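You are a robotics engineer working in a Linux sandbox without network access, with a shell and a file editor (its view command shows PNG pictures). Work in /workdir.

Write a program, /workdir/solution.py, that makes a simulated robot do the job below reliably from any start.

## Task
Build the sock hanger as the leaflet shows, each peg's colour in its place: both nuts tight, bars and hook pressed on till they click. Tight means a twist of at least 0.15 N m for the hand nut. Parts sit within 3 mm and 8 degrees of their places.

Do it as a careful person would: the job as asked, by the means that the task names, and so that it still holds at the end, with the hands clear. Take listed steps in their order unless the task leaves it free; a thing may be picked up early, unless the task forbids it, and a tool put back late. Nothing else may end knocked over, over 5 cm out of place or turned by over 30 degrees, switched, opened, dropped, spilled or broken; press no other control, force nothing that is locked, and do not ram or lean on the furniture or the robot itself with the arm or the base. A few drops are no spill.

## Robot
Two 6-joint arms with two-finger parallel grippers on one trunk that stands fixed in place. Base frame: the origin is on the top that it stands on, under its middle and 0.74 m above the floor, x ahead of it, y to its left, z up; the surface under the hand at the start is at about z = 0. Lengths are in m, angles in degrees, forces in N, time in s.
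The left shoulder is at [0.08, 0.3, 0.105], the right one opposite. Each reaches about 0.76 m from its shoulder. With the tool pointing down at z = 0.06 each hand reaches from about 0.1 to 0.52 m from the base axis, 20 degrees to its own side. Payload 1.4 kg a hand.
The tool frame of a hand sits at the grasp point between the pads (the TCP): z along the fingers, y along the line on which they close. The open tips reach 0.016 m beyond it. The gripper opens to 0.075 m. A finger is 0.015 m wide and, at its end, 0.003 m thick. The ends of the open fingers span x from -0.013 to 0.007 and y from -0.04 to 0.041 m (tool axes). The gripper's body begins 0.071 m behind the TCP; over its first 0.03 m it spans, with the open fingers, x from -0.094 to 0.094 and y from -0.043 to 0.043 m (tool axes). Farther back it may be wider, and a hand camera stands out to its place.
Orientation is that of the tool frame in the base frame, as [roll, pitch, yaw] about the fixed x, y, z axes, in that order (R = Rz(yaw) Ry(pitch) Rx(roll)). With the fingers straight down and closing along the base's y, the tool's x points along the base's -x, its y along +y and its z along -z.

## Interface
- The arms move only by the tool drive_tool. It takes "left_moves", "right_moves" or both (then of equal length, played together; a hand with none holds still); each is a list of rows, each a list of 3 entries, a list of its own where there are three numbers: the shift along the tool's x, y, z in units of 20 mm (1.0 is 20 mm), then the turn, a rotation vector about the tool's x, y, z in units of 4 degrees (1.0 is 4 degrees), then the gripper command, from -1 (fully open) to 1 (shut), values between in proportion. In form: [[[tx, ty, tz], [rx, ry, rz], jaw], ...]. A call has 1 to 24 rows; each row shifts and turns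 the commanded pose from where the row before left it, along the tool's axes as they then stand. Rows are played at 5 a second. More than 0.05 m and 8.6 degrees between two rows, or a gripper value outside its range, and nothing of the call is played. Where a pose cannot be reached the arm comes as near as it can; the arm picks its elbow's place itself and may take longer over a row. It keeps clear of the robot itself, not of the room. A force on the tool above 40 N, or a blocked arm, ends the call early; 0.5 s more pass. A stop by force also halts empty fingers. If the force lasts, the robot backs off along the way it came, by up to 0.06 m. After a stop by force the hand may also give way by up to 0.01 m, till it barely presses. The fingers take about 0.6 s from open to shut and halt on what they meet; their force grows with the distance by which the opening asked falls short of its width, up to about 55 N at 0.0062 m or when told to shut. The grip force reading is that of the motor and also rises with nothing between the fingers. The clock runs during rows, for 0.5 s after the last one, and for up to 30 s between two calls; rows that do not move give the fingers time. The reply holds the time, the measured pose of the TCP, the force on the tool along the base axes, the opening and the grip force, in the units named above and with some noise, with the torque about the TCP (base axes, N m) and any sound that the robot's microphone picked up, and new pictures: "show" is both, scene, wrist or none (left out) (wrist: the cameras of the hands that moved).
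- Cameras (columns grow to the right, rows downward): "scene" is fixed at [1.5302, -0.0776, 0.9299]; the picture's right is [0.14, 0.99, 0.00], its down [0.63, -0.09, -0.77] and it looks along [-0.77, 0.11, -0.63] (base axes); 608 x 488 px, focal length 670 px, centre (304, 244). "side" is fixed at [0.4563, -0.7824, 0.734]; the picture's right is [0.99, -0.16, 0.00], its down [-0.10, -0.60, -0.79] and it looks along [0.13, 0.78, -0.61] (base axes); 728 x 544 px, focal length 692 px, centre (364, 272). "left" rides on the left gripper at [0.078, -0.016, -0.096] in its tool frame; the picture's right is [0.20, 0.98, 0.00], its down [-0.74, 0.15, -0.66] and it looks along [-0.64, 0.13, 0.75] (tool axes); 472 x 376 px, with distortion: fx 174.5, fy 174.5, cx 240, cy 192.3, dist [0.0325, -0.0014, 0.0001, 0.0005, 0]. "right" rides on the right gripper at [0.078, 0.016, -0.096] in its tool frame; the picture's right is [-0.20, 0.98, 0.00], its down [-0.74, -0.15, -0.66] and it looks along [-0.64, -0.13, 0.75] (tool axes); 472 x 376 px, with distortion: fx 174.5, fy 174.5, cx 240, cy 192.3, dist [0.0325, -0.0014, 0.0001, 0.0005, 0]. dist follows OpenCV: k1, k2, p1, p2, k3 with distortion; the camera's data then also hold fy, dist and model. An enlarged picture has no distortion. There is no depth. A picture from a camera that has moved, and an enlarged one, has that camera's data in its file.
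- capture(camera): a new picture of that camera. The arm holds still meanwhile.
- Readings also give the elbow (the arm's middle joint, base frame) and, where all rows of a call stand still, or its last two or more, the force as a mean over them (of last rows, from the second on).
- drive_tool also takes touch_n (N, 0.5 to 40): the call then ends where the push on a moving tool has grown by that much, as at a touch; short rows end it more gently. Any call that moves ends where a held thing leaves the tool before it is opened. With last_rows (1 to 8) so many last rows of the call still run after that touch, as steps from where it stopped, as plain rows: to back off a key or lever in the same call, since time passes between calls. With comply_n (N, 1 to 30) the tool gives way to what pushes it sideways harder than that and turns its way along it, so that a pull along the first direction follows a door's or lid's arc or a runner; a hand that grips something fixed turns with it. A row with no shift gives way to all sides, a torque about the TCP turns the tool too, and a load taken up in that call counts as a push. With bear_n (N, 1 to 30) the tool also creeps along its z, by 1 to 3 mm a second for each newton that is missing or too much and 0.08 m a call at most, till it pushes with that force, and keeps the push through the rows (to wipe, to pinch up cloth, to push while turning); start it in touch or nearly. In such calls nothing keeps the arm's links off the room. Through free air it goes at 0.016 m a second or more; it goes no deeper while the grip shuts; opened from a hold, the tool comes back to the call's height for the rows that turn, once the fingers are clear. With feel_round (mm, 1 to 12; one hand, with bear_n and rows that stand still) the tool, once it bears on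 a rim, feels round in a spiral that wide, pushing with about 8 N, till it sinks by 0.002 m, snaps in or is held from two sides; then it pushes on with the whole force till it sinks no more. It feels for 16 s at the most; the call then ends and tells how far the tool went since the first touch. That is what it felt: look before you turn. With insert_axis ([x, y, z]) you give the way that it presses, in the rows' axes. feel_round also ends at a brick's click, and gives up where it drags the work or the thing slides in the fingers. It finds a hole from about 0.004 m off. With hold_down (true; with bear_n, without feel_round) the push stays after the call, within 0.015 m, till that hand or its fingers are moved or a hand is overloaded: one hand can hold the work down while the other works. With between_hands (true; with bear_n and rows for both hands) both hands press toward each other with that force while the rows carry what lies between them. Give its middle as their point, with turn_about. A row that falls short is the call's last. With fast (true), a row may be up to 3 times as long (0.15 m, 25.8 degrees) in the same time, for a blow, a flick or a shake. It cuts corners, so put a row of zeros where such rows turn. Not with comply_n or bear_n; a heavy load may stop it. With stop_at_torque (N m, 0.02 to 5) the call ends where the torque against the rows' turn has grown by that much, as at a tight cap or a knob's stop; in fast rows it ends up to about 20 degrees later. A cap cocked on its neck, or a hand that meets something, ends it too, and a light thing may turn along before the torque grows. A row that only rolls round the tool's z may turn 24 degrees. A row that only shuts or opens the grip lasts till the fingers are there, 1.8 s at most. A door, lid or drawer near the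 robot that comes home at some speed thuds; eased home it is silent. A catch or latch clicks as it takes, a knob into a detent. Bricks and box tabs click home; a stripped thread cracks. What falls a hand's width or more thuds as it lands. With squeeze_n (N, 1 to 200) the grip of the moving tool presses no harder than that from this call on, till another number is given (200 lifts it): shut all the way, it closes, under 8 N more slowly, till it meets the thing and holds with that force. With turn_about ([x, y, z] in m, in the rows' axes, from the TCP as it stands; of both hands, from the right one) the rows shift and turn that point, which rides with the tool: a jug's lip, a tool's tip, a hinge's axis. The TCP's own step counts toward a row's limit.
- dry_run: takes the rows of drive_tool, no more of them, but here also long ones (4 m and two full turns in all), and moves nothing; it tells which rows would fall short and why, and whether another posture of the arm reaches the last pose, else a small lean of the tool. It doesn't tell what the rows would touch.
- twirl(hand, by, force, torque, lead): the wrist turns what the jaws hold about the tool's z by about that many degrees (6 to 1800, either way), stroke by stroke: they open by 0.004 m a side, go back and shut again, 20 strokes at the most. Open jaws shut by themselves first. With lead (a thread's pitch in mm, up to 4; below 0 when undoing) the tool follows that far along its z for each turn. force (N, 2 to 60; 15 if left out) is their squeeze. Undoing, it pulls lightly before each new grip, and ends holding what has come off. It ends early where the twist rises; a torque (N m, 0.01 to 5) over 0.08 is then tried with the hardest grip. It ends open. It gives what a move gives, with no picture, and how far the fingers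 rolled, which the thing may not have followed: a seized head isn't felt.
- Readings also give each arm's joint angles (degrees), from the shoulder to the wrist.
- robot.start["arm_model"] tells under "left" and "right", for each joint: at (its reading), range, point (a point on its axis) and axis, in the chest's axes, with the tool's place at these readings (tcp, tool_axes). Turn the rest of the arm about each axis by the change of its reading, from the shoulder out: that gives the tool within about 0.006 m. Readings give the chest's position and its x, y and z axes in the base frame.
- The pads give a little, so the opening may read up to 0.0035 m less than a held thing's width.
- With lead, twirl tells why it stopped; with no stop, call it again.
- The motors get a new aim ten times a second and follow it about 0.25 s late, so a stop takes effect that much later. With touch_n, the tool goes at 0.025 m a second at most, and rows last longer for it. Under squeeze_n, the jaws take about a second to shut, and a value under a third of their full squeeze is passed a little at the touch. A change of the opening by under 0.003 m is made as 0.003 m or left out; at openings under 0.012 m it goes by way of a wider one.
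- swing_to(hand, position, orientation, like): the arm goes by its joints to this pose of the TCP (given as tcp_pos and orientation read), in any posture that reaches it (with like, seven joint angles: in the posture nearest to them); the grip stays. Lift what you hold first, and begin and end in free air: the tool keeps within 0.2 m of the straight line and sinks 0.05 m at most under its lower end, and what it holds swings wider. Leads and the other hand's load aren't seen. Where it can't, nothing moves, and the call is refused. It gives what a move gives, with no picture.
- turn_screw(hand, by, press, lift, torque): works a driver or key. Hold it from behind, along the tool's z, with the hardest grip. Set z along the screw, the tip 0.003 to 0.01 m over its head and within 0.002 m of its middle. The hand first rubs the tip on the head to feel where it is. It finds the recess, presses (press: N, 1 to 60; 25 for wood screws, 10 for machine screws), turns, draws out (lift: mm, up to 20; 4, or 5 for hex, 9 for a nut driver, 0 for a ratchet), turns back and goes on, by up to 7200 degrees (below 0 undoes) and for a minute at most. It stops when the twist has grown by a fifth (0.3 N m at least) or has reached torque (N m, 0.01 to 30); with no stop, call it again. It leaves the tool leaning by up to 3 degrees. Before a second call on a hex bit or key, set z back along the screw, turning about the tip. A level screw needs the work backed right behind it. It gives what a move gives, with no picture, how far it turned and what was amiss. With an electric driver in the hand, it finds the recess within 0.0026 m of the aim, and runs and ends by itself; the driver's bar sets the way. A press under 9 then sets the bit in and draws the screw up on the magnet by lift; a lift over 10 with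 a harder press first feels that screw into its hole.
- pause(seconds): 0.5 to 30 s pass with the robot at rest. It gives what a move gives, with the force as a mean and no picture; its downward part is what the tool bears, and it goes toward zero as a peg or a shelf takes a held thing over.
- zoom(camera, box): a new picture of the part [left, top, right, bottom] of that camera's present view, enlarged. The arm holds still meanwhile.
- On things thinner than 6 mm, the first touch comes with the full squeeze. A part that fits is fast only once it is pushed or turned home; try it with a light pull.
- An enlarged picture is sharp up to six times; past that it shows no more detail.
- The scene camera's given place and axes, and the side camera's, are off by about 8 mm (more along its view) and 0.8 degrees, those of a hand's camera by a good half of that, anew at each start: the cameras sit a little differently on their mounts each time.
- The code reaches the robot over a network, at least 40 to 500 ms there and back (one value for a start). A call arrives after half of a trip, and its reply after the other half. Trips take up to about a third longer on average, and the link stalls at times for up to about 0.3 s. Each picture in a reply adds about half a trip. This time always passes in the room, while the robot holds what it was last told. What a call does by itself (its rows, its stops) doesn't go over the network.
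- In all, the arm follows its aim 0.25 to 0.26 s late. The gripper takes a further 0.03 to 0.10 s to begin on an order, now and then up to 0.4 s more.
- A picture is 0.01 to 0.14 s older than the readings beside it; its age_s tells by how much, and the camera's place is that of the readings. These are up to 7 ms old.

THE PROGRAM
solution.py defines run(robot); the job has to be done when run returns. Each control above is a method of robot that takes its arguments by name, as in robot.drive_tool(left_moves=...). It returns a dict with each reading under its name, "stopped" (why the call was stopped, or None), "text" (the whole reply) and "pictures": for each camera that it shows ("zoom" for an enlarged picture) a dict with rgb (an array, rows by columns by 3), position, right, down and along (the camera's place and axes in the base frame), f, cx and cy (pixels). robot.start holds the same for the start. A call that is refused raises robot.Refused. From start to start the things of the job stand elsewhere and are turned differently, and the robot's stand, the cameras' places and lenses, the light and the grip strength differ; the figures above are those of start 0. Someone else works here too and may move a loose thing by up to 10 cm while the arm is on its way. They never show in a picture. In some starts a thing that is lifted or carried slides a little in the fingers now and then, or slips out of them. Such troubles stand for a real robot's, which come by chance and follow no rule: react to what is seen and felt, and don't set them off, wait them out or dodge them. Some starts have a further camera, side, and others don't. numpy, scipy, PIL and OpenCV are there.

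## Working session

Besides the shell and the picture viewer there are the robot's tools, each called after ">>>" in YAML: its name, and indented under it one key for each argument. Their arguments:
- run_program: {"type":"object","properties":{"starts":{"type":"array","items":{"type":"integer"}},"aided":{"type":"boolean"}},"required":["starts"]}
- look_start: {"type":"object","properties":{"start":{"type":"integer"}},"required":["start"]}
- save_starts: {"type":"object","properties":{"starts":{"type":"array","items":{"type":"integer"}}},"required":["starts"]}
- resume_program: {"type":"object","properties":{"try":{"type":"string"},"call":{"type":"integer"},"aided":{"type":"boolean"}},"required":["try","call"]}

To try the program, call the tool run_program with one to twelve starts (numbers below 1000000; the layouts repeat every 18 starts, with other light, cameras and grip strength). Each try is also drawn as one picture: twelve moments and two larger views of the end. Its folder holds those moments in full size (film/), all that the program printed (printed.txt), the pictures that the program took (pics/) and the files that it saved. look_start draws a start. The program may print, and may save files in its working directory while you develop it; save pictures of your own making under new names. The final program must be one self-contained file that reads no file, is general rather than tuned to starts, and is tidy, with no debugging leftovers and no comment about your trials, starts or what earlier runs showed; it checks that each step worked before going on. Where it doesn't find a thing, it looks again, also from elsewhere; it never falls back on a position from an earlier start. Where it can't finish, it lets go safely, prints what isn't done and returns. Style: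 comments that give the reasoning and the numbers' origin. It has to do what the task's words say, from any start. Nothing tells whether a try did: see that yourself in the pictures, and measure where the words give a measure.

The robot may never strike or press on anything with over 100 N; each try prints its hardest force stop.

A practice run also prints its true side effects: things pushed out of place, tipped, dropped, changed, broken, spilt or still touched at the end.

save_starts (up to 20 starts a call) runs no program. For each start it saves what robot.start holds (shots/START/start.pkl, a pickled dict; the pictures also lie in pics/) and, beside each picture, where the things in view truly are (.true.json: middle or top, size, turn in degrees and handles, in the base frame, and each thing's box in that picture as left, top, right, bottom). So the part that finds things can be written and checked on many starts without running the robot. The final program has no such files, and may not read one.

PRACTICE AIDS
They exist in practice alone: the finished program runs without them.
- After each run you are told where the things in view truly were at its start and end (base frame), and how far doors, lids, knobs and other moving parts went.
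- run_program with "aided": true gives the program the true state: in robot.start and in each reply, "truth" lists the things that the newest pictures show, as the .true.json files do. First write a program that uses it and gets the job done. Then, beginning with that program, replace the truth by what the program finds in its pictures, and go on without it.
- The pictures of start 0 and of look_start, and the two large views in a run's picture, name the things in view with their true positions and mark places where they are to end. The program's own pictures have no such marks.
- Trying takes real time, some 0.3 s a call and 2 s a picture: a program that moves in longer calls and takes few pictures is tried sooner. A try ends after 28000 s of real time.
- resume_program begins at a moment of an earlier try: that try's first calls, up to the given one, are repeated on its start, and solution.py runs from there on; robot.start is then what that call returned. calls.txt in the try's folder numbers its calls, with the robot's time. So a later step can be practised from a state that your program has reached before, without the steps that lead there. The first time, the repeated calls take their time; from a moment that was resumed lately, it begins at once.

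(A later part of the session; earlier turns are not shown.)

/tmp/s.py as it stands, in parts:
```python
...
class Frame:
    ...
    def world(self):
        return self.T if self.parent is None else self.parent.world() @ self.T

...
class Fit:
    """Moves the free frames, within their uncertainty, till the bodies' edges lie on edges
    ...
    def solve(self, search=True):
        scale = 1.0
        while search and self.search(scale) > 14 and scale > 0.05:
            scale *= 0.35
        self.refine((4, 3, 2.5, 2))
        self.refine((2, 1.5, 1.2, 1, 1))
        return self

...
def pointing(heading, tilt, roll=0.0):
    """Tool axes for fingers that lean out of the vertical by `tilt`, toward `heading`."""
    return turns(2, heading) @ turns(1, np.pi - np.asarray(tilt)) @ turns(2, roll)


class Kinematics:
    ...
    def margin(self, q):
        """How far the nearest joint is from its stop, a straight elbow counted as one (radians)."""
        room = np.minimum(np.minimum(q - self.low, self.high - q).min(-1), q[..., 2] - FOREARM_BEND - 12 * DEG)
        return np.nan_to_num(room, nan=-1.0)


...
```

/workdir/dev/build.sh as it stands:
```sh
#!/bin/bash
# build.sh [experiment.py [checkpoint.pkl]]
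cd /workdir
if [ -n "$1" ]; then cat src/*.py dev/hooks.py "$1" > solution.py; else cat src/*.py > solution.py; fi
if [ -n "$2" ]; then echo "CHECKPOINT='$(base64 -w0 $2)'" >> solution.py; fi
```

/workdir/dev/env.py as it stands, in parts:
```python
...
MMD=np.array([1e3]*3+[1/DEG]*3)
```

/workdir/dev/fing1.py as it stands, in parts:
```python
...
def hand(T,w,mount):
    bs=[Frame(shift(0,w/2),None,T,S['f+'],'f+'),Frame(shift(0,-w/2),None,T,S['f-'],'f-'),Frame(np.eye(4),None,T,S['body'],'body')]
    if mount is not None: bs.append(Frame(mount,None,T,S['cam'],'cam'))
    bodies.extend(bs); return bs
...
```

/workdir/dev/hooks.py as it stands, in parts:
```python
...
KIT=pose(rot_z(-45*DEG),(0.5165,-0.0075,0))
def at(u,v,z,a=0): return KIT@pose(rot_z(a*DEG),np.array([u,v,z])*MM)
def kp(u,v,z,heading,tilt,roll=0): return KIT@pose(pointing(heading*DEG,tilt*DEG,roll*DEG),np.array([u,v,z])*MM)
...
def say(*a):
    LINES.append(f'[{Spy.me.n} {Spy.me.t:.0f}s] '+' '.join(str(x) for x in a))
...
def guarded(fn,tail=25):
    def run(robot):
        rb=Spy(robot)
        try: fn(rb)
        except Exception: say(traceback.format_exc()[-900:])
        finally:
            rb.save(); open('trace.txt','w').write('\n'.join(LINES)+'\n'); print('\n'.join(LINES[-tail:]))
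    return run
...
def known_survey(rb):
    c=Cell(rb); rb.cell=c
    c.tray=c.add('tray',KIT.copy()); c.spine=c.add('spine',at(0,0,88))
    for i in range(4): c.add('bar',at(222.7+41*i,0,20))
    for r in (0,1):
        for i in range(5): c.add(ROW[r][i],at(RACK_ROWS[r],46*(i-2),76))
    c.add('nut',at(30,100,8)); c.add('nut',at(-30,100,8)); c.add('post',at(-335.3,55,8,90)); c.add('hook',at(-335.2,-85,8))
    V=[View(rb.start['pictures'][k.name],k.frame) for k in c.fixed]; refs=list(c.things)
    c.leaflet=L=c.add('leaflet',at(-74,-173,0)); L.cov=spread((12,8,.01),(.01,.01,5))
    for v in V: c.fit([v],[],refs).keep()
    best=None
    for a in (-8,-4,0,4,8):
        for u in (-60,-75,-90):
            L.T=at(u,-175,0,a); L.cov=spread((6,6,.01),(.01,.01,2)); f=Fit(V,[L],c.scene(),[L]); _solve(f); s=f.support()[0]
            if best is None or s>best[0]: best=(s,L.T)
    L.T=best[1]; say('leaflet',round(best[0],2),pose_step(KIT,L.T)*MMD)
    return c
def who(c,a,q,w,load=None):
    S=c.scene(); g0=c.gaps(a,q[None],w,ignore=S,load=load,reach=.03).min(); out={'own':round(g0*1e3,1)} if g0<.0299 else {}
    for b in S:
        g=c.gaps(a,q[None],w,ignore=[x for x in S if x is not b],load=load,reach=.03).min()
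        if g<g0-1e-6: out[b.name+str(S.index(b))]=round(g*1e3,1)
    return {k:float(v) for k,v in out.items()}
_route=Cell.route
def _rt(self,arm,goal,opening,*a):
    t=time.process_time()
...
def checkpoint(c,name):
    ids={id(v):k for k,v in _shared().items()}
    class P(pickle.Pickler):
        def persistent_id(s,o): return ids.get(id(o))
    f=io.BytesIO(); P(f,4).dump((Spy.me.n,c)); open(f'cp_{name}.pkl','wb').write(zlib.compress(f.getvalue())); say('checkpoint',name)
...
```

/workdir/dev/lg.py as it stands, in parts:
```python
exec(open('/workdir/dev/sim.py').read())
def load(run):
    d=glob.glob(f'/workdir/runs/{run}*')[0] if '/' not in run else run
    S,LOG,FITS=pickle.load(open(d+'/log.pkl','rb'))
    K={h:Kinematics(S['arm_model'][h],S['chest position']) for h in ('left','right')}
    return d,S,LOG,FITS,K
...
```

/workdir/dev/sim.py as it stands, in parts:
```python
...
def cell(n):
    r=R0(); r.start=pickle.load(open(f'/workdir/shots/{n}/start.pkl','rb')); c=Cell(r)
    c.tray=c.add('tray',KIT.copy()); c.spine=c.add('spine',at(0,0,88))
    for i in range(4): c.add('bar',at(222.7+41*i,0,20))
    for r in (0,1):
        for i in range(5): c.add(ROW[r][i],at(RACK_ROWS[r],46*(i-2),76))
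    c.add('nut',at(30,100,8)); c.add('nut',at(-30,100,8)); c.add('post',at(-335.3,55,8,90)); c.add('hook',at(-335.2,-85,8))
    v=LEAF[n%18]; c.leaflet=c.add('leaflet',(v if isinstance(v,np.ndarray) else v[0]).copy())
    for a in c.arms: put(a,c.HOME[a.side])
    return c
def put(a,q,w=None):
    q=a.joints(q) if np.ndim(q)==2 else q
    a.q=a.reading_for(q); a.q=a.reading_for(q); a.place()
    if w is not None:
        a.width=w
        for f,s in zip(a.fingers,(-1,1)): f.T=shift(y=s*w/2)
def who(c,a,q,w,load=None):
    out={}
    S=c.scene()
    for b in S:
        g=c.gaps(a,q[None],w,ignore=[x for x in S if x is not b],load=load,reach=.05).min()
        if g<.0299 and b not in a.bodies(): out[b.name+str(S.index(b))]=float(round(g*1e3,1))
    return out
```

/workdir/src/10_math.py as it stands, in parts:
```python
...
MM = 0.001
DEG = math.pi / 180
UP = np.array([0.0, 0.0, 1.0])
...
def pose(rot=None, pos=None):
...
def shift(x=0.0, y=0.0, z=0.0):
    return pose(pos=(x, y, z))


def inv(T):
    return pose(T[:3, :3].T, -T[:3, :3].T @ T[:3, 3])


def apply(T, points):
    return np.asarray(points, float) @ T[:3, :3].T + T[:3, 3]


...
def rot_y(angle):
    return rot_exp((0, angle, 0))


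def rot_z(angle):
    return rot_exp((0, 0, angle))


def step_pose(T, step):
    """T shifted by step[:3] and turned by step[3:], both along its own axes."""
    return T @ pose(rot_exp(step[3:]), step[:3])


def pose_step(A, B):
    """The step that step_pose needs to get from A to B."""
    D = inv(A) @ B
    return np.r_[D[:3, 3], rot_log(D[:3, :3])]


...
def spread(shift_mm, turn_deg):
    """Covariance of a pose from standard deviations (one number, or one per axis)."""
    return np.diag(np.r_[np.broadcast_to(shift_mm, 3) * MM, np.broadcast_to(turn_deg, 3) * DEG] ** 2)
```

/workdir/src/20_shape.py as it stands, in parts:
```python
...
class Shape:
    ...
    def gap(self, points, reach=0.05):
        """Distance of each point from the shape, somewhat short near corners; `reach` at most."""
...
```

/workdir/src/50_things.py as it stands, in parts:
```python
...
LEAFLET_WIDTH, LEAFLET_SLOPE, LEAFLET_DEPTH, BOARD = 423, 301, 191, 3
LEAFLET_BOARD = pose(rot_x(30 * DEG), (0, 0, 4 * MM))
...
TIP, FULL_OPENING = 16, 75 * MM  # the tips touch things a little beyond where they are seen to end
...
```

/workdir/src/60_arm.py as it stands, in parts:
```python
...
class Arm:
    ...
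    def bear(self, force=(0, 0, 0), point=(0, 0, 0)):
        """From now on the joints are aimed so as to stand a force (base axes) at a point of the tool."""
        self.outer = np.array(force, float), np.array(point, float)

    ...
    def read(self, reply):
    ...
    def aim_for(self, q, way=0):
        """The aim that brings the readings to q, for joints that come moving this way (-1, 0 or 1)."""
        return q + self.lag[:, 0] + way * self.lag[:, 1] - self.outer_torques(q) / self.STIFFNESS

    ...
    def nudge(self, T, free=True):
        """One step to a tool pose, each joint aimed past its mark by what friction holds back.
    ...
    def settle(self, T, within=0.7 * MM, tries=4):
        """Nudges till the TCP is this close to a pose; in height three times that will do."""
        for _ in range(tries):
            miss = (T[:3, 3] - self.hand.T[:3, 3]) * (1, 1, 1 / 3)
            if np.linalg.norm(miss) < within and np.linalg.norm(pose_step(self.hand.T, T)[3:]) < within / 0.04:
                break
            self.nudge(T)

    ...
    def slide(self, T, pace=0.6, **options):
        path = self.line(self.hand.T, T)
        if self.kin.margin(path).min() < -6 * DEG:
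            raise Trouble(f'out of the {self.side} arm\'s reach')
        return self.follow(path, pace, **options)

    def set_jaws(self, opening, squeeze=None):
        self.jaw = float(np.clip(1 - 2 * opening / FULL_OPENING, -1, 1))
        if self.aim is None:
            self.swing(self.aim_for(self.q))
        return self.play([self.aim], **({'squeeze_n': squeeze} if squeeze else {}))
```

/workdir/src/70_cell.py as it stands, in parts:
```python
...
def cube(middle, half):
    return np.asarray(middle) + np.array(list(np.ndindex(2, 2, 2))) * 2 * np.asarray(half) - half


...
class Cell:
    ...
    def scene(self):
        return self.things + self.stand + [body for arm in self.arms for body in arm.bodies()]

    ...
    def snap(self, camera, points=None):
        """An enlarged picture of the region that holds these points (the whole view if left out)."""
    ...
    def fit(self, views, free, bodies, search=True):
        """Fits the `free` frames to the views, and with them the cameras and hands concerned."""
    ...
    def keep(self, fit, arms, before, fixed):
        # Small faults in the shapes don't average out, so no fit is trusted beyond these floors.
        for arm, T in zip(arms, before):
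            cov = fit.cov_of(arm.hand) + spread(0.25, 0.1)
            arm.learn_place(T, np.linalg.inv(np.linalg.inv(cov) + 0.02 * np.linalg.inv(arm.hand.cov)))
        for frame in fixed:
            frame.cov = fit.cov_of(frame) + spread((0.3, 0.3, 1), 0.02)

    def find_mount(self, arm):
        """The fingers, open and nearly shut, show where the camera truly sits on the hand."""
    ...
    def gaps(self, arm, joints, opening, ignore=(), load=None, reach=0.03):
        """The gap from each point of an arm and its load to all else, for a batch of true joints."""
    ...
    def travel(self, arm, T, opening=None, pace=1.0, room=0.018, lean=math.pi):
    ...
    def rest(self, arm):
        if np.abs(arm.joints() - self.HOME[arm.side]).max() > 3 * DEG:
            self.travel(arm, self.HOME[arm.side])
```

```bash
cd /workdir && cat > src/80_handling.py <<'E'


# ---------------------------------------------------------------- taking and placing

class Hold:
    """A way to hold a part: the tool's pose in the part's frame, and the part's width there."""

    def __init__(self, T, width, cost=0.0):
        self.T, self.width, self.cost = T, width, cost


def holds(point, width, headings, tilts, cost=0.0):
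    """Holds whose fingers have their lowest corner at about this point (mm). Steep fingers
    cover more of the part when that corner lies back a little, flat ones when it lies ahead."""
    return [Hold(pose(pointing(h * DEG, t * DEG), (point + rot_z(h * DEG)[:, 0] * 0.2 * (t - 45)) * MM)
                 @ shift(-6 * MM, 0, -TIP * MM), width * MM, cost + 0.02 * abs(t - 35))
            for h in headings for t in tilts]


TILTS = np.arange(10, 72, 3)
SPARE = 14 * MM  # how much wider than a part the jaws open


class Handling(Cell):
    def near(self, point, reach):
        return [thing for thing in self.things if thing.name != 'leaflet' and
                thing.shape.gap(apply(inv(thing.world()), [point]), reach)[0] < reach]

    def look(self, arm, region, free=(), cameras=()):
        """Looks at a region with the hand's camera, and perhaps others; the free things are fitted."""
        views = [self.snap(camera, region) for camera in (arm.camera, *cameras)]
        return self.fit(views, list(free), list({*self.near(region.mean(0), 0.2), *free} and
                                                 [t for t in self.things if t in free or t in self.near(region.mean(0), 0.2)]))

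    def merit(self, arm, tools, openings, ignore=()):
        """How well an arm can stand at all these poses: the least room, in degrees or mm."""
        joints = arm.joints(np.array(tools))
        room = arm.kin.margin(joints).min() / DEG
        for q, opening in zip(joints, openings) if room > 0 else ():
            room = min(room, 2 * self.gaps(arm, q[None], opening, ignore, reach=0.012).min() / MM)
        return room
E
cat > /tmp/b.py <<'E'
exec(open('/workdir/dev/sim.py').read())
c=cell(2); c.__class__=Handling; L,R=c.arms
c.leaflet.T=pose(rot_z(11*DEG),(0.152,0.568,0))@shift(y=.085)
bars=[t for t in c.things if t.name=='bar']
H=[]
for y,w in ((0,17),(-25,12.9),(-40,12.9),(-55,12.9),(-65,12.9),(-82,19.7)):
    for b,u in zip(bars,(-135,-80,80,135)):
        out=[]
        for t in range(35,75,3):
            h=holds(np.array([0,y,2.5]),w,[90],[t])[0]
            m=c.merit(R,[b.T@h.T,shift(z=.025)@b.T@h.T],[h.width+SPARE]*2)
            out.append(m)
        print('pick',y,bars.index(b),np.round(out).astype(int))
    for u in (-135,-80,80,135):
        out=[]
        for t in range(35,75,3):
            h=holds(np.array([0,y,2.5]),w,[90],[t])[0]; T=at(u,0,88)
            out.append(c.merit(R,[T@h.T,shift(z=.025)@T@h.T],[h.width+SPARE]*2))
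        print('   place',y,u,np.round(out).astype(int))
    
E
python3 /tmp/b.py
```

```text
pick 0 0 [-57 -57 -57 -57  11  14  14  14   5 -11 -28 -44 -60 -75]
pick 0 1 [-57 -57 -57 -57 -57 -57   2  14   5 -11 -28 -44 -60 -75]
pick 0 2 [-57 -57 -57 -57 -57 -57 -57 -57 -57 -11 -28 -44 -60 -75]
pick 0 3 [-57 -57 -57 -57 -57 -57 -57 -57 -57 -57 -57 -57 -57 -75]
   place 0 -135 [5 5 5 5 5 5 5 5 5 5 5 5 5 5]
   place 0 -80 [5 5 5 5 5 5 5 5 5 5 5 5 5 5]
   place 0 80 [5 5 5 5 5 5 5 5 5 5 5 5 5 5]
   place 0 135 [-57 -57   5   5   5   5   5   5   5   5   5   5   5   5]
pick -25 0 [-57 -57   6  14  14  14  14  14   5 -11 -28 -44 -60 -75]
pick -25 1 [-57 -57 -57 -57  -9  11  14  14   5 -11 -28 -44 -60 -75]
pick -25 2 [-57 -57 -57 -57 -57 -57 -57  -8   5 -11 -28 -44 -60 -75]
pick -25 3 [-57 -57 -57 -57 -57 -57 -57 -57 -57 -57 -57 -44 -60 -75]
   place -25 -135 [14 13 13 13 13 13 13 13 13 13 13 13 13 13]
   place -25 -80 [14 13 13 13 13 13 13 13 13 13 13 13 13 13]
   place -25 80 [14 13 13 13 13 13 13 13 13 13 13 13 13 13]
   place -25 135 [ 0 13 13 13 13 13 13 13 13 13 13 13 13 13]
pick -40 0 [-57   5   5   5   5   5   5   5   5 -11 -28 -44 -60 -75]
pick -40 1 [-57 -57 -57 -57   5   5   5   5   5 -11 -28 -44 -60 -75]
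pick -40 2 [-57 -57 -57 -57 -57 -57 -57   5   5 -11 -28 -44 -60 -75]
pick -40 3 [-57 -57 -57 -57 -57 -57 -57 -57 -57 -57 -28 -44 -60 -75]
   place -40 -135 [24 24 24 24 24 24 24 24 24 24 24 24 24 24]
   place -40 -80 [24 24 24 24 24 24 24 24 24 24 24 24 24 24]
   place -40 80 [24 24 24 24 24 24 24 24 24 24 24 24 24 24]
   place -40 135 [15 24 24 24 24 24 24 24 24 24 24 24 24 24]
pick -55 0 [  5   8   8   8   8   7   6   5   5 -11 -28 -44 -60 -75]
pick -55 1 [-57 -57 -57   8   8   7   6   5   5 -11 -28 -44 -60 -75]
pick -55 2 [-57 -57 -57 -57 -57 -57   6   5   5 -11 -28 -44 -60 -75]
pick -55 3 [-57 -57 -57 -57 -57 -57 -57 -57 -57 -11 -28 -44 -60 -75]
   place -55 -135 [24 24 24 24 24 24 24 24 24 24 24 24 24 24]
   place -55 -80 [24 24 24 24 24 24 24 24 24 24 24 24 24 24]
   place -55 80 [24 24 24 24 24 24 24 24 24 24 24 24 24 24]
   place -55 135 [24 24 24 24 24 24 24 24 24 24 24 24 24 24]
pick -65 0 [  7   7   7   7   7   7   7   7   5 -11 -28 -44 -60 -75]
pick -65 1 [-57 -57   4   7   7   7   7   7   5 -11 -28 -44 -60 -75]
pick -65 2 [-57 -57 -57 -57 -57   3   7   7   5 -11 -28 -44 -60 -75]
pick -65 3 [-57 -57 -57 -57 -57 -57 -57 -57 -57 -11 -28 -44 -60 -75]
   place -65 -135 [24 24 24 24 24 24 24 24 24 24 24 24 24 24]
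   place -65 -80 [24 24 24 24 24 24 24 24 24 24 24 24 24 24]
   place -65 80 [24 24 24 24 24 24 24 24 24 24 24 24 24 24]
   place -65 135 [24 24 24 24 24 24 24 24 24 24 24 24 24 24]
pick -82 0 [ 14  14  14  14  14  14  14  14   5 -11 -28 -44 -60 -75]
pick -82 1 [-57   5  14  14  14  14  14  14   5 -11 -28 -44 -60 -75]
pick -82 2 [-57 -57 -57 -57   3  14  14  14   5 -11 -28 -44 -60 -75]
pick -82 3 [-57 -57 -57 -57 -57 -57 -57 -57   5 -11 -28 -44 -60 -75]
   place -82 -135 [24 24 24 24 24 24 24 24 24 24 24 24 24 24]
   place -82 -80 [24 24 24 24 24 24 24 24 24 24 24 24 24 24]
   place -82 80 [24 24 24 24 24 24 24 24 24 24 24 24 24 24]
   place -82 135 [24 24 24 24 24 24 24 24 24 24 24 24 24 24]
```

```bash
cd /workdir && cat > /tmp/b.py <<'E'
exec(open('/workdir/dev/sim.py').read())
c=cell(2); c.__class__=Handling; L,R=c.arms
c.leaflet.T=pose(rot_z(11*DEG),(0.152,0.568,0))@shift(y=.085)
bars=[t for t in c.things if t.name=='bar']
for b in bars[:3]: c.things.remove(b)
b=bars[3]
for hd in (90,85,80):
  for y in (-82,-86,-90):
    for fl in (2.5,):
        out=[]
        for t in range(52,62,1):
            h=holds(np.array([0,y,fl]),19.7,[hd],[t])[0]
            q=R.joints(b.T@h.T)
            out.append('%3.0f/%-4.0f'%(R.kin.margin(q)/DEG, c.gaps(R,q[None],.034,[b]).min()*1e3 if np.isfinite(q).all() else 0))
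        print(hd,y,fl,*out)
h=holds(np.array([0,-86,2.5]),19.7,[90],[58])[0]; q=R.joints(b.T@h.T); print(q/DEG, who(c,R,q,.034))
for z in (10,30,60,90): print(R.joints(shift(z=z*MM)@b.T@h.T)/DEG)
E
python3 /tmp/b.py
```

```text
90 -82 2.5 -57/0    -57/0    -57/0     -1/14     4/11     8/8     12/5     14/2     17/-0    19/-3  
90 -86 2.5 -57/0    -57/0     -3/14     3/14     7/11    11/8     14/5     16/2     19/-0    21/-3  
90 -90 2.5 -57/0     -7/14     1/14     6/14    10/11    13/8     15/5     18/2     20/-0    22/-3  
85 -82 2.5   4/15     8/14    12/14    15/14    18/11    20/8     23/5     25/2     27/-0    29/-3  
85 -86 2.5   7/14    11/14    14/14    17/14    20/11    22/8     24/5     26/2     28/-0    30/-3  
85 -90 2.5  10/15    13/14    16/14    19/14    21/11    23/8     26/5     28/2     29/-0    31/-3  
80 -82 2.5  16/15    19/15    21/15    24/14    26/11    28/8     30/5     32/2     34/-0    35/-3  
80 -86 2.5  18/14    20/14    23/14    25/14    27/11    29/8     31/5     33/2     35/-0    37/-3  
80 -90 2.5  20/14    22/14    24/14    27/14    29/11    31/8     33/5     34/2     36/-0    38/-3  
[-10.44  64.71  39.39  33.66 -44.3  -37.57] {'tray0': 5.2, 'spine1': 5.2, 'bar2': 5.2, 'blue3': 5.2, 'yellow4': 5.2, 'yellow5': 5.2, 'blue6': 5.2, 'blue7': 5.2, 'yellow8': 5.2, 'red9': 5.2, 'blue10': 5.2, 'yellow11': 5.2, 'red12': 5.2, 'nut13': 5.2, 'nut14': 5.2, 'post15': 5.2, 'hook16': 5.2, 'leaflet17': 5.2, 'trunk18': 5.2, 'foot19': 5.2, 'foot20': 5.2, 'palm21': 5.2, 'finger22': 5.2, 'finger23': 5.2, 'link24': 5.2, 'link25': 5.2, 'link26': 5.2}
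[-10.44  64.79  36.97  36.01 -44.3  -37.57]
[-10.44  65.85  30.33  41.58 -44.3  -37.57]
[-10.44    nan    nan    nan -44.3  -37.57]
[-10.44    nan    nan    nan -44.3  -37.57]
```

```bash
cd /workdir && cat > src/80_handling.py <<'E'


# ---------------------------------------------------------------- taking and placing

class Hold:
    """A way to hold a part, in the part's frame: the tool's pose once the jaws are shut (T), while
    they are open (reach) and before it goes in (hover), and the part's width there."""

    def __init__(self, T, width, cost=0.0, reach=None, hover=None):
        self.T, self.width, self.cost = T, width, cost
        self.reach = T if reach is None else reach
        self.hover = shift(z=0.022) @ self.reach @ shift(z=-0.008) if hover is None else hover
        self.opening = max(width + 14 * MM, 0.02)


def grasp(point, heading, tilt):
    """The tool's pose that has the fingers' lowest corner at about this point (mm). Steep fingers
    cover more of the part when that corner lies back a little, flat ones when it lies ahead."""
    ahead = rot_z(heading * DEG)[:, 0] * 0.2 * (tilt - 45)
    return pose(pointing(heading * DEG, tilt * DEG), (point + ahead) * MM) @ shift(-6 * MM, 0, -TIP * MM)


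def holds(point, width, headings, cost=0.0, askew=(0,)):
    """Holds at a point of a part. Coming a little askew adds to the reach; the jaws then turn the part."""
    return [Hold(grasp(point, h, t), width * MM, cost + 0.03 * abs(t - 35) + 0.3 * abs(a), grasp(point, h + a, t))
            for h in headings for a in askew for t in range(11, 72, 3)]


def leaflet_holds():
    """Holds on the board's top edge, with the fingers slanting along it."""
    out = []
    for tilt in range(56, 70, 3):
        for x in range(-20, 21, 10):
            T = pose(pointing(0, tilt * DEG), np.array([x, -BOARD / 2, LEAFLET_SLOPE - 12]) * MM)
            hover = shift(0, -0.003, 0.03) @ T @ pose(rot_y(-5 * DEG) @ rot_z(-12 * DEG))
            out.append(Hold(LEAFLET_BOARD @ T, BOARD * MM, 0.08 * abs(x) + 0.05 * tilt, hover=LEAFLET_BOARD @ hover))
            out[-1].opening = 0.045
    return out


class Handling(Cell):
    def look(self, arm, region, free=(), cameras=()):
        """Fits the hand, and the free things, to its camera's view of a region and to those of other cameras."""
        views = [self.snap(camera, region) for camera in (arm.camera, *cameras)]
        return self.fit(views, list(free), [thing for thing in self.things if thing in free or thing is not self.leaflet])

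    def room(self, arm, tools, opening, ignore=()):
        """The least room at these poses of the tool: of a joint in degrees, or of a gap in half millimetres."""
        joints = arm.joints(np.array(tools))
        room = arm.kin.margin(joints).min() / DEG
        return min(room, 2 * self.gaps(arm, joints, opening, ignore, reach=0.01).min() / MM) if room > 0 else room

    def choose(self, arm, part, choices, goals):
        """The hold, and the goal, that leave most room where the part is taken and where it is put."""
        best = (-math.inf, None, None)
        for hold in sorted(choices, key=lambda hold: hold.cost):
            if best[0] >= 14 - hold.cost:
                break
            here = self.room(arm, [part.world() @ hold.reach, part.world() @ hold.hover], hold.opening)
            for rank, goal in enumerate(goals if here > 0 else ()):
                there = self.room(arm, [goal @ hold.T, goal @ hold.hover], hold.opening, [part])
                merit = min(here, there, 14) + 0.1 * (min(here, 14) + min(there, 14) - 28) - hold.cost - 0.5 * rank
                if there > 0 and merit > best[0]:
                    best = (merit, hold, goal)
        return best

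    def attach(self, arm, part, hold):
        """The pads centre the part and square it up; along their faces it stays as it lay."""
        miss = pose_step(part.world() @ hold.reach, arm.hand.T) * (1, 0, 1, 0, 1, 0)
        part.T, part.parent, arm.load = inv(step_pose(hold.T, miss)), arm.hand, part

    def detach(self, arm, T, parent=None):
        part, arm.load = arm.load, None
        part.T, part.parent = T, parent
        arm.bear()

    def carrying(self, arm, T):
        """The tool's pose that has the load at T."""
        return T @ inv(arm.load.T)
E
cat > dev/e10.py <<'E'
def leaflet_over(c,arm,places):
    lf=c.leaflet
    merit,hold,goal=c.choose(arm,lf,leaflet_holds(),places); say('leaf hold',round(merit,1),round(hold.cost,2),[k for k,p in enumerate(places) if p is goal])
    c.travel(arm,lf.T@hold.hover,hold.opening)
    lf.cov=spread((4,4,.01),(.01,.01,1))
    c.look(arm,cube(apply(lf.T,lf.shape.middle),.25),[lf],c.fixed).keep()
    T0=lf.T.copy()
    arm.slide(T0@hold.reach@shift(y=0)); arm.settle(T0@hold.reach,1.5*MM,2)
    arm.set_jaws(0); say('width',arm.width,arm.force)
    c.attach(arm,lf,hold); arm.bear(-2.75*UP,apply(lf.T,(0,-.085,.08)))
    arm.slide(c.carrying(arm,shift(z=.035)@T0),.3,free=False); say('lifted',arm.force,pose_step(T0,lf.world())*MMD,(arm.aim-arm.aim_for(arm.q))/DEG)
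    def see(ref):
        lf.cov=spread(8,3); P=cube(apply(lf.world(),lf.shape.middle),(.23,.23,.16))
        f=Fit([c.snap(k,P) for k in c.fixed],[lf],c.scene(),[lf]).solve(); say('seen',pose_step(ref,lf.world())*MMD,'in hand',pose_step(inv(hold.T),lf.T)*MMD)
    see(T0)
    c.travel(arm,shift(z=.06)@goal@hold.T,pace=.6,room=.025,lean=18*DEG); say('carried',arm.force,pose_step(goal,lf.world())*MMD,(arm.aim-arm.aim_for(arm.q))/DEG)
    see(goal); c.snap(arm.camera)
    arm.slide(c.carrying(arm,shift(z=.02)@goal),.3); say('low',arm.force,pose_step(goal,lf.world())*MMD)
    see(goal)
    arm.slide(c.carrying(arm,shift(z=-.002)@goal),.2,free=False); say('down',arm.force,pose_step(goal,lf.world())*MMD)
    arm.bear(); arm.nudge(c.carrying(arm,goal),False); say('rest',arm.force,pose_step(goal,lf.world())*MMD)
    arm.set_jaws(hold.opening); c.detach(arm,goal.copy())
    arm.slide(goal@hold.hover)
    lf.cov=spread((6,6,.01),(.01,.01,2)); c.look(arm,cube(apply(lf.T,lf.shape.middle),.25),[lf],c.fixed).keep(); say('parked',pose_step(goal,lf.T)*MMD)
def main(rb):
    c=known_survey(rb); L,R=c.arms; lf=c.leaflet; c.leaflet_home=lf.T.copy()
    L.slide(shift(z=.04)@L.hand.T); R.slide(shift(0,-.01,.03)@R.hand.T); c.rest(R); say('mount R',c.find_mount(R))
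    c.travel(L,np.array([60,-20,95,72,0,0])*DEG); say('mount L',c.find_mount(L))
    refs=[b for b in c.things if b is not lf]
    for k,T in enumerate((kp(-300,30,190,30,25),kp(-30,60,150,10,45))):
        c.travel(L,T,.03); c.fit([c.snap(L.camera)],[],refs).keep()
    leaflet_over(c,L,[pose(rot_z(a*DEG),(x,y,0))@shift(y=.085) for a,x,y in ((11,.152,.568),(15,.15,.575))])
    c.rest(L)
    for k in c.fixed: c.snap(k)
    checkpoint(c,'parked')
run=guarded(main,40)
E
sed -i 's/c=Cell(rb); rb.cell=c/c=TOP()(rb); rb.cell=c/' dev/hooks.py && cat >> dev/hooks.py <<'E'
def TOP(): return globals().get('Job') or Handling
E
sed -i 's/c=Cell(r)/c=(globals().get("Job") or Handling)(r)/' dev/sim.py
python3 - <<'E'
p='/workdir/dev/sim.py'; s=open(p).read()
i=s.index('def who(')
s=s[:i]+'''def who(c,a,q,w,load=None):
    S=c.scene(); g0=c.gaps(a,q[None],w,ignore=S,load=load,reach=.03).min(); out={'own':round(g0*1e3,1)} if g0<.0299 else {}
    for b in S:
        g=c.gaps(a,q[None],w,ignore=[x for x in S if x is not b],load=load,reach=.03).min()
        if g<g0-1e-6: out[b.name+str(S.index(b))]=round(g*1e3,1)
    return {k:float(v) for k,v in out.items()}
PARK=pose(rot_z(11*DEG),(0.152,0.568,0))@shift(y=.085)
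'''
open(p,'w').write(s)
E
dev/build.sh dev/e10.py && python3 dev/mock.py 2 | tail -22
```

```text
[14 16s] fit 5 1.00/200 cam:0.0,0.0 cpu0.0
[14 16s] mount L True
[16 20s] fit 6 1.00/200 left:0.0,0.0 cpu0.1
[18 23s] fit 7 1.00/200 left:0.0,0.0 cpu0.0
[18 23s] leaf hold 4.2 2.95 [0]
[22 28s] fit 8 1.00/200 left:0.0,0.0 cam:0.0,0.0 cam:0.0,0.0 leaflet:0.0,0.0(1.00/200) cpu0.3
[24 31s] width 0.0 [-0.4  0.9 -0.3]
[24 31s] Traceback (most recent call last):
  File "solution.py", line 1286, in run
    try: fn(rb)
         ~~^^^^
  File "solution.py", line 1373, in main
    leaflet_over(c,L,[pose(rot_z(a*DEG),(x,y,0))@shift(y=.085) for a,x,y in ((11,.152,.568),(15,.15,.575))])
    ~~~~~~~~~~~~^^^^^^^^^^^^^^^^^^^^^^^^^^^^^^^^^^^^^^^^^^^^^^^^^^^^^^^^^^^^^^^^^^^^^^^^^^^^^^^^^^^^^^^^^^^^
  File "solution.py", line 1352, in leaflet_over
    arm.slide(c.carrying(arm,shift(z=.035)@T0),.3,free=False); say('lifted',arm.force,pose_step(T0,lf.world())*MMD,(arm.aim-arm.aim_for(arm.q))/DEG)
    ~~~~~~~~~^^^^^^^^^^^^^^^^^^^^^^^^^^^^^^^^^^^^^^^^^^^^^^^^
  File "solution.py", line 990, in slide
    raise Trouble(f'out of the {self.side} arm\'s reach')
Trouble: out of the left arm's reach

mock ok: calls 24 pictures 9 time 31 cpu 2.1
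```

```bash
cd /workdir && python3 - <<'E'
p='src/80_handling.py'; s=open(p).read()
i=s.index('    def choose('); j=s.index('    def attach(')
s=s[:i]+'''    def choose(self, arm, part, choices, goals, rise, entry):
        """The hold, and the goal, that leave most room where the part is taken and where it is put.
        It has to go straight up by `rise` at the one, and straight down by `entry` at the other."""
        best, T = (-math.inf, None, None), part.world()
        for hold in sorted(choices, key=lambda hold: hold.cost):
            if best[0] >= 14 - hold.cost:
                break
            here = self.room(arm, [T @ hold.reach, T @ hold.hover], hold.opening)
            here = min(here, self.room(arm, [shift(z=rise) @ T @ hold.reach], hold.width) + 3) if here > 0 else here
            for rank, goal in enumerate(goals if here > 0 else ()):
                there = self.room(arm, [goal @ hold.T, goal @ hold.hover, shift(z=entry) @ goal @ hold.T], hold.opening, [part])
                merit = min(here, there, 14) + 0.1 * (min(here, 14) + min(there, 14) - 28) - hold.cost - 0.5 * rank
                if there > 0 and merit > best[0]:
                    best = (merit, hold, goal)
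        return best

'''+s[j:]
s=s.replace("here = min(here, self.room(arm, [shift(z=rise) @ T @ hold.reach], hold.width) + 3) if here > 0 else here","here = min(here, arm.kin.margin(arm.joints(shift(z=rise) @ T @ hold.reach)) / DEG + 3)")
s=s.replace("for tilt in range(56, 70, 3):","for tilt in range(56, 76, 3):").replace("for x in range(-20, 21, 10):","for x in range(-40, 41, 10):")
open(p,'w').write(s)
E
cat > /tmp/b.py <<'E'
exec(open('/workdir/dev/sim.py').read())
for n in range(18):
    c=cell(n); L,R=c.arms; t=time.time(); H=leaflet_holds()
    m,h,g=c.choose(L,c.leaflet,H,[pose(rot_z(a*DEG),(x,y,0))@shift(y=.085) for a,x,y in ((11,.152,.568),(15,.15,.575))],.03,.06)
    k=H.index(h); T=c.leaflet.T
    print(n,pose_step(KIT,T)[[0,1,5]]*MMD[[0,1,5]],round(m,1),'tilt',56+3*(k//9),'x',-40+10*(k%9),[round(L.kin.margin(L.joints(X))/DEG) for X in (T@h.T,T@h.hover,shift(z=.03)@T@h.T,g@h.T,g@h.hover,shift(z=.06)@g@h.T)],who(c,L,L.joints(T@h.T),.045),round(time.time()-t,1))
E
python3 /tmp/b.py
```

```text
0 [ -55.93 -171.95   -0.62] 4.1 tilt 59 x 0 [29, 30, 15, 28, 20, 17] {'leaflet20': 3.8} 0.2
1 [-110.84 -195.9    12.61] 0.4 tilt 68 x 20 [27, 28, 12, 26, 19, 26] {'leaflet20': 3.1, 'trunk21': 17.1} 0.1
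2 [ -79.62 -175.83    7.29] 4.1 tilt 62 x 0 [24, 25, 7, 27, 18, 16] {'leaflet20': 3.9, 'trunk21': 26.5} 0.2
3 [ -63.82 -165.95   -3.53] 3.4 tilt 56 x 0 [32, 33, 19, 28, 21, 17] {'leaflet20': 3.5} 0.2
4 [ -78.44 -162.54    0.09] 2.7 tilt 56 x 0 [30, 30, 14, 28, 21, 17] {'leaflet20': 3.1, 'trunk21': 29.7} 0.2
5 [ -74.18 -163.8     2.34] 2.1 tilt 59 x 0 [31, 31, 17, 28, 20, 17] {'leaflet20': 2.9} 0.2
6 [ -63.46 -172.92    0.  ] 1.7 tilt 59 x 0 [30, 30, 16, 28, 20, 17] {'leaflet20': 2.7, 'trunk21': 28.4} 0.2
7 [ -66.7  -164.49   -1.7 ] 3.8 tilt 56 x 0 [29, 30, 14, 28, 21, 17] {'leaflet20': 3.6} 0.2
8 [ -72.5  -174.16    1.18] 4.4 tilt 59 x 0 [30, 30, 15, 28, 20, 17] {'leaflet20': 4.0, 'trunk21': 24.6} 0.2
9 [ -67.18 -163.95   -8.44] 3.7 tilt 56 x 0 [44, 44, 33, 28, 21, 17] {'leaflet20': 3.6} 0.2
10 [ -73.75 -166.27   -4.83] 3.5 tilt 56 x 0 [38, 38, 26, 28, 21, 17] {'leaflet20': 3.5} 0.2
11 [ -62.06 -163.26   -9.33] 4.4 tilt 56 x 0 [44, 44, 34, 28, 21, 17] {'leaflet20': 3.9} 0.2
12 [ -53.21 -175.55    0.71] 2.0 tilt 59 x 0 [23, 24, 4, 28, 20, 17] {'leaflet20': 2.9} 0.2
13 [ -86.73 -163.47   -2.68] 4.2 tilt 56 x 0 [38, 38, 26, 28, 21, 17] {'leaflet20': 3.8, 'trunk21': 27.6} 0.2
14 [ -87.74 -177.46    6.73] 1.2 tilt 62 x 0 [28, 29, 13, 27, 18, 16] {'leaflet20': 2.6, 'trunk21': 19.2} 0.2
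15 [ -87.01 -170.81    0.8 ] 2.2 tilt 56 x 0 [28, 28, 11, 28, 21, 17] {'leaflet20': 2.9, 'trunk21': 21.8} 0.2
16 [ -74.11 -182.05    8.78] 4.9 tilt 65 x 0 [26, 27, 10, 25, 15, 15] {'leaflet20': 4.3, 'trunk21': 26.5} 0.1
17 [ -63.23 -168.88   -4.73] 2.2 tilt 56 x 0 [34, 34, 21, 28, 21, 17] {'leaflet20': 2.9} 0.2
```

```bash
cd /workdir && python3 - <<'E'
p='src/80_handling.py'; s=open(p).read()
s=s.replace("""            here = self.room(arm, [T @ hold.reach, T @ hold.hover], hold.opening)
""","""            if part.shape.gap(apply(hold.T, arm.palm_skin)).min() < 2 * MM:
                continue
            here = self.room(arm, [T @ hold.reach, T @ hold.hover], hold.opening, [part])
""")
open(p,'w').write(s)
E
python3 /tmp/b.py; sed -i 's/c.choose(arm,lf,leaflet_holds(),places)/c.choose(arm,lf,leaflet_holds(),places,.035,.06)/; s/shift(z=.035)@T0/shift(z=.03)@T0/' dev/e10.py;  dev/build.sh dev/e10.py && python3 dev/mock.py 2 | tail -22
```

```text
0 [ -55.93 -171.95   -0.62] 11.1 tilt 59 x 0 [29, 30, 15, 28, 20, 17] {'leaflet20': 3.8} 0.0
1 [-110.84 -195.9    12.61] 9.0 tilt 68 x 20 [27, 28, 12, 26, 19, 26] {'leaflet20': 3.1, 'trunk21': 17.1} 0.0
2 [ -79.62 -175.83    7.29] 10.8 tilt 65 x 0 [34, 34, 21, 25, 15, 15] {'leaflet20': 3.9, 'trunk21': 21.6} 0.0
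3 [ -63.82 -165.95   -3.53] 11.2 tilt 56 x 0 [32, 33, 19, 28, 21, 17] {'leaflet20': 3.5} 0.0
4 [ -78.44 -162.54    0.09] 11.2 tilt 56 x 0 [30, 30, 14, 28, 21, 17] {'leaflet20': 3.1, 'trunk21': 29.7} 0.0
5 [ -74.18 -163.8     2.34] 11.1 tilt 59 x 0 [31, 31, 17, 28, 20, 17] {'leaflet20': 2.9} 0.0
6 [ -63.46 -172.92    0.  ] 11.1 tilt 59 x 0 [30, 30, 16, 28, 20, 17] {'leaflet20': 2.7, 'trunk21': 28.4} 0.0
7 [ -66.7  -164.49   -1.7 ] 11.2 tilt 56 x 0 [29, 30, 14, 28, 21, 17] {'leaflet20': 3.6} 0.0
8 [ -72.5  -174.16    1.18] 11.1 tilt 59 x 0 [30, 30, 15, 28, 20, 17] {'leaflet20': 4.0, 'trunk21': 24.6} 0.0
9 [ -67.18 -163.95   -8.44] 11.2 tilt 56 x 0 [44, 44, 33, 28, 21, 17] {'leaflet20': 3.6} 0.0
10 [ -73.75 -166.27   -4.83] 11.2 tilt 56 x 0 [38, 38, 26, 28, 21, 17] {'leaflet20': 3.5} 0.0
11 [ -62.06 -163.26   -9.33] 11.2 tilt 56 x 0 [44, 44, 34, 28, 21, 17] {'leaflet20': 3.9} 0.0
12 [ -53.21 -175.55    0.71] 10.9 tilt 62 x 0 [33, 33, 20, 27, 18, 16] {'leaflet20': 2.9} 0.0
13 [ -86.73 -163.47   -2.68] 11.2 tilt 56 x 0 [38, 38, 26, 28, 21, 17] {'leaflet20': 3.8, 'trunk21': 27.6} 0.0
14 [ -87.74 -177.46    6.73] 10.9 tilt 62 x 0 [28, 29, 13, 27, 18, 16] {'leaflet20': 2.6, 'trunk21': 19.2} 0.0
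15 [ -87.01 -170.81    0.8 ] 11.2 tilt 56 x 0 [28, 28, 11, 28, 21, 17] {'leaflet20': 2.9, 'trunk21': 21.8} 0.0
16 [ -74.11 -182.05    8.78] 10.1 tilt 68 x 0 [34, 33, 23, 25, 18, 25] {'leaflet20': 4.3, 'trunk21': 21.1} 0.0
17 [ -63.23 -168.88   -4.73] 11.2 tilt 56 x 0 [34, 34, 21, 28, 21, 17] {'leaflet20': 2.9} 0.0
[14 16s] mount L True
[16 20s] fit 6 1.00/200 left:0.0,0.0 cpu0.1
[18 23s] fit 7 1.00/200 left:0.0,0.0 cpu0.0
[18 23s] leaf hold 10.8 3.25 [0]
[22 28s] fit 8 1.00/200 left:0.0,0.0 cam:0.0,0.0 cam:0.0,0.0 leaflet:0.0,0.0(1.00/200) cpu0.3
[24 31s] width 0.0 [-0.4  0.9 -0.3]
[25 33s] lifted [-0.4  0.9 -0.3] [ 8.22  1.89 44.95 -0.57 -2.4   1.01] [-0.    1.74  0.17  1.87  1.16 -0.77]
[27 33s] fit 9 1.00/200 leaflet:0.0,0.0(1.00/200) cpu0.1
[27 33s] seen [ 8.22  1.89 44.95 -0.57 -2.4   1.01] in hand [-0.  0. -0. -0.  0.  0.]
[27 33s] route cpu 2.0
[30 46s] carried [-0.4  0.9 -0.3] [12.32 25.66 88.29  5.06 -1.2  -1.41] [ 0.23  1.13  1.12  3.48 -1.03 -1.17]
[32 46s] fit 10 1.00/200 leaflet:0.0,0.0(1.00/200) cpu0.0
[32 46s] seen [12.32 25.66 88.29  5.06 -1.2  -1.41] in hand [-0.  0. -0. -0.  0.  0.]
[34 49s] low [-0.4  0.9 -0.3] [11.78 24.42 45.18  4.56 -1.14 -1.34]
[36 49s] fit 11 1.00/200 leaflet:0.0,0.0(1.00/200) cpu0.0
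[36 49s] seen [11.78 24.42 45.18  4.56 -1.14 -1.34] in hand [-0.  0. -0. -0.  0.  0.]
[37 52s] down [-0.4  0.9 -0.3] [10.29 21.11 18.04  3.67 -0.99 -1.16]
[38 53s] rest [-0.4  0.9 -0.3] [-1.99 -3.47 -3.61 -0.81  0.19  0.25]
[43 55s] fit 12 1.00/200 left:0.0,0.0 cam:0.0,0.0 cam:0.0,0.0 leaflet:0.0,0.0(1.00/200) cpu0.3
[43 55s] parked [0. 0. 0. 0. 0. 0.]
[46 60s] checkpoint parked
mock ok: calls 46 pictures 21 time 60 cpu 4.2
```

>>> run_program:
  starts: [2]

```text
start 2: the program ran to its end; ended at 66 s after 46 calls; force stops 0; side effects: none; picture: runs/014_start2/film.png
truly, at the start (base frame, m): hanging peg middle [0.387, 0.187, 0.055], turned 135.0 degrees; hanging peg middle [0.29, 0.089, 0.055], turned 135.0 degrees; hanging peg middle [0.324, 0.185, 0.055], turned 135.0 degrees; hanging peg middle [0.42, 0.219, 0.055], turned 135.0 degrees; hanging peg middle [0.322, 0.122, 0.055], turned 135.0 degrees; hanging peg middle [0.356, 0.218, 0.055], turned 135.0 degrees; hanging peg middle [0.259, 0.12, 0.055], turned 135.0 degrees; hanging peg middle [0.355, 0.154, 0.055], turned 135.0 degrees; hanging peg middle [0.389, 0.25, 0.055], turned 135.0 degrees; hanging peg middle [0.291, 0.153, 0.055], turned 135.0 degrees; hanger post middle [0.318, 0.269, 0.038], turned -135.0 degrees; cross bar middle [0.761, -0.252, 0.027], turned 135.0 degrees; cross bar middle [0.732, -0.223, 0.027], turned 135.0 degrees; cross bar middle [0.703, -0.194, 0.027], turned 135.0 degrees; cross bar middle [0.674, -0.165, 0.027], turned 135.0 degrees; hand nut middle [0.608, 0.042, 0.019], turned 135.0 degrees
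truly, at the end (base frame, m): hanging peg middle [0.387, 0.187, 0.055], turned 135.0 degrees; hanging peg middle [0.29, 0.089, 0.055], turned 135.0 degrees; hanging peg middle [0.324, 0.185, 0.055], turned 135.0 degrees; hanging peg middle [0.42, 0.219, 0.055], turned 135.0 degrees; hanging peg middle [0.322, 0.122, 0.055], turned 135.0 degrees; hanging peg middle [0.356, 0.218, 0.055], turned 135.0 degrees; hanging peg middle [0.259, 0.12, 0.055], turned 135.0 degrees; hanging peg middle [0.355, 0.154, 0.055], turned 135.0 degrees; hanging peg middle [0.389, 0.25, 0.055], turned 135.0 degrees; hanging peg middle [0.291, 0.153, 0.055], turned 135.0 degrees; hanger post middle [0.318, 0.269, 0.038], turned -135.0 degrees; cross bar middle [0.761, -0.252, 0.027], turned 135.0 degrees; cross bar middle [0.732, -0.223, 0.027], turned 135.0 degrees; cross bar middle [0.703, -0.194, 0.027], turned 135.0 degrees; cross bar middle [0.674, -0.165, 0.027], turned 135.0 degrees; hand nut middle [0.608, 0.042, 0.019], turned 135.0 degrees
[0 0s] fit 0 0.88/546 cam:7.5,0.1 cpu0.2
[0 0s] fit 1 0.95/711 cam:7.1,0.4 cpu0.2
[0 0s] leaflet 0.9 [ -79.66 -175.85    0.     -0.     -0.      7.32]
[7 10s] fit 2 0.91/137 cam:12.0,0.4 cpu0.0
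[9 12s] fit 3 0.90/156 cam:0.3,0.3 cpu0.0
[9 12s] mount R True
[12 16s] fit 4 0.99/138 cam:5.0,0.6 cpu0.0
[14 17s] fit 5 0.94/161 cam:0.1,0.3 cpu0.0
[14 17s] mount L True
[16 21s] fit 6 0.89/488 left:1.9,2.4 cpu0.2
[18 24s] fit 7 0.83/211 left:7.0,0.6 cpu0.1
[18 24s] leaf hold 10.2 3.25 [1]
[22 30s] fit 8 0.94/1659 left:7.3,0.8 cam:5.0,0.2 cam:1.5,0.1 leaflet:0.2,0.1(0.94/331) cpu0.3
[24 34s] width 0.0028 [-0.9  1.9 -0.1]
[25 36s] lifted [ 0.6  4.9 -4.5] [-0.13  1.33 28.72  0.15 -0.02 -0.22] [ 0.04  1.59 -2.36  1.79 -0.37 -0.14]
[27 36s] fit 9 0.89/346 leaflet:4.6,0.4(0.89/346) cpu0.1
[27 36s] seen [ 2.9   4.65 29.46  0.41 -0.29 -0.12] in hand [ 1.88  3.97 -0.37  0.25 -0.05  0.22]
[30 51s] carried [ 2.4 -0.5 -4.8] [-1.66  7.09 56.21  0.02  0.6   0.34] [ 0.37  0.1   0.57  0.48  0.58 -0.11]
[32 51s] fit 10 0.83/372 leaflet:15.1,2.3(0.83/372) cpu0.1
[32 51s] seen [ 4.91 -3.88 48.18 -2.1   0.67 -0.58] in hand [ 8.52 -6.98 -8.37 -1.86  0.01 -0.71]
[34 54s] low [-0.8  1.2 -0.4] [-0.95  1.57 24.15  0.62  0.27 -0.1 ]
[36 54s] fit 11 0.86/378 leaflet:0.7,0.2(0.86/378) cpu0.1
[36 54s] seen [-1.2   0.96 24.34  0.62  0.34  0.05] in hand [ 8.26 -7.58 -8.16 -1.86  0.09 -0.57]
[37 56s] down [ 0.4  1.2 -0.8] [-0.24  6.75  5.06  1.27 -0.05  0.1 ]
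[38 57s] rest [-0.6  0.8  1.1] [-1.78  1.11  1.14  0.1   0.13  0.37]
[43 60s] fit 12 0.93/1241 left:3.0,1.0 cam:2.4,0.1 cam:1.4,0.1 leaflet:6.2,0.6(0.90/369) cpu0.2
[43 60s] parked [-3.24  5.26  0.   -0.   -0.    0.62]
[46 65s] checkpoint parked
```

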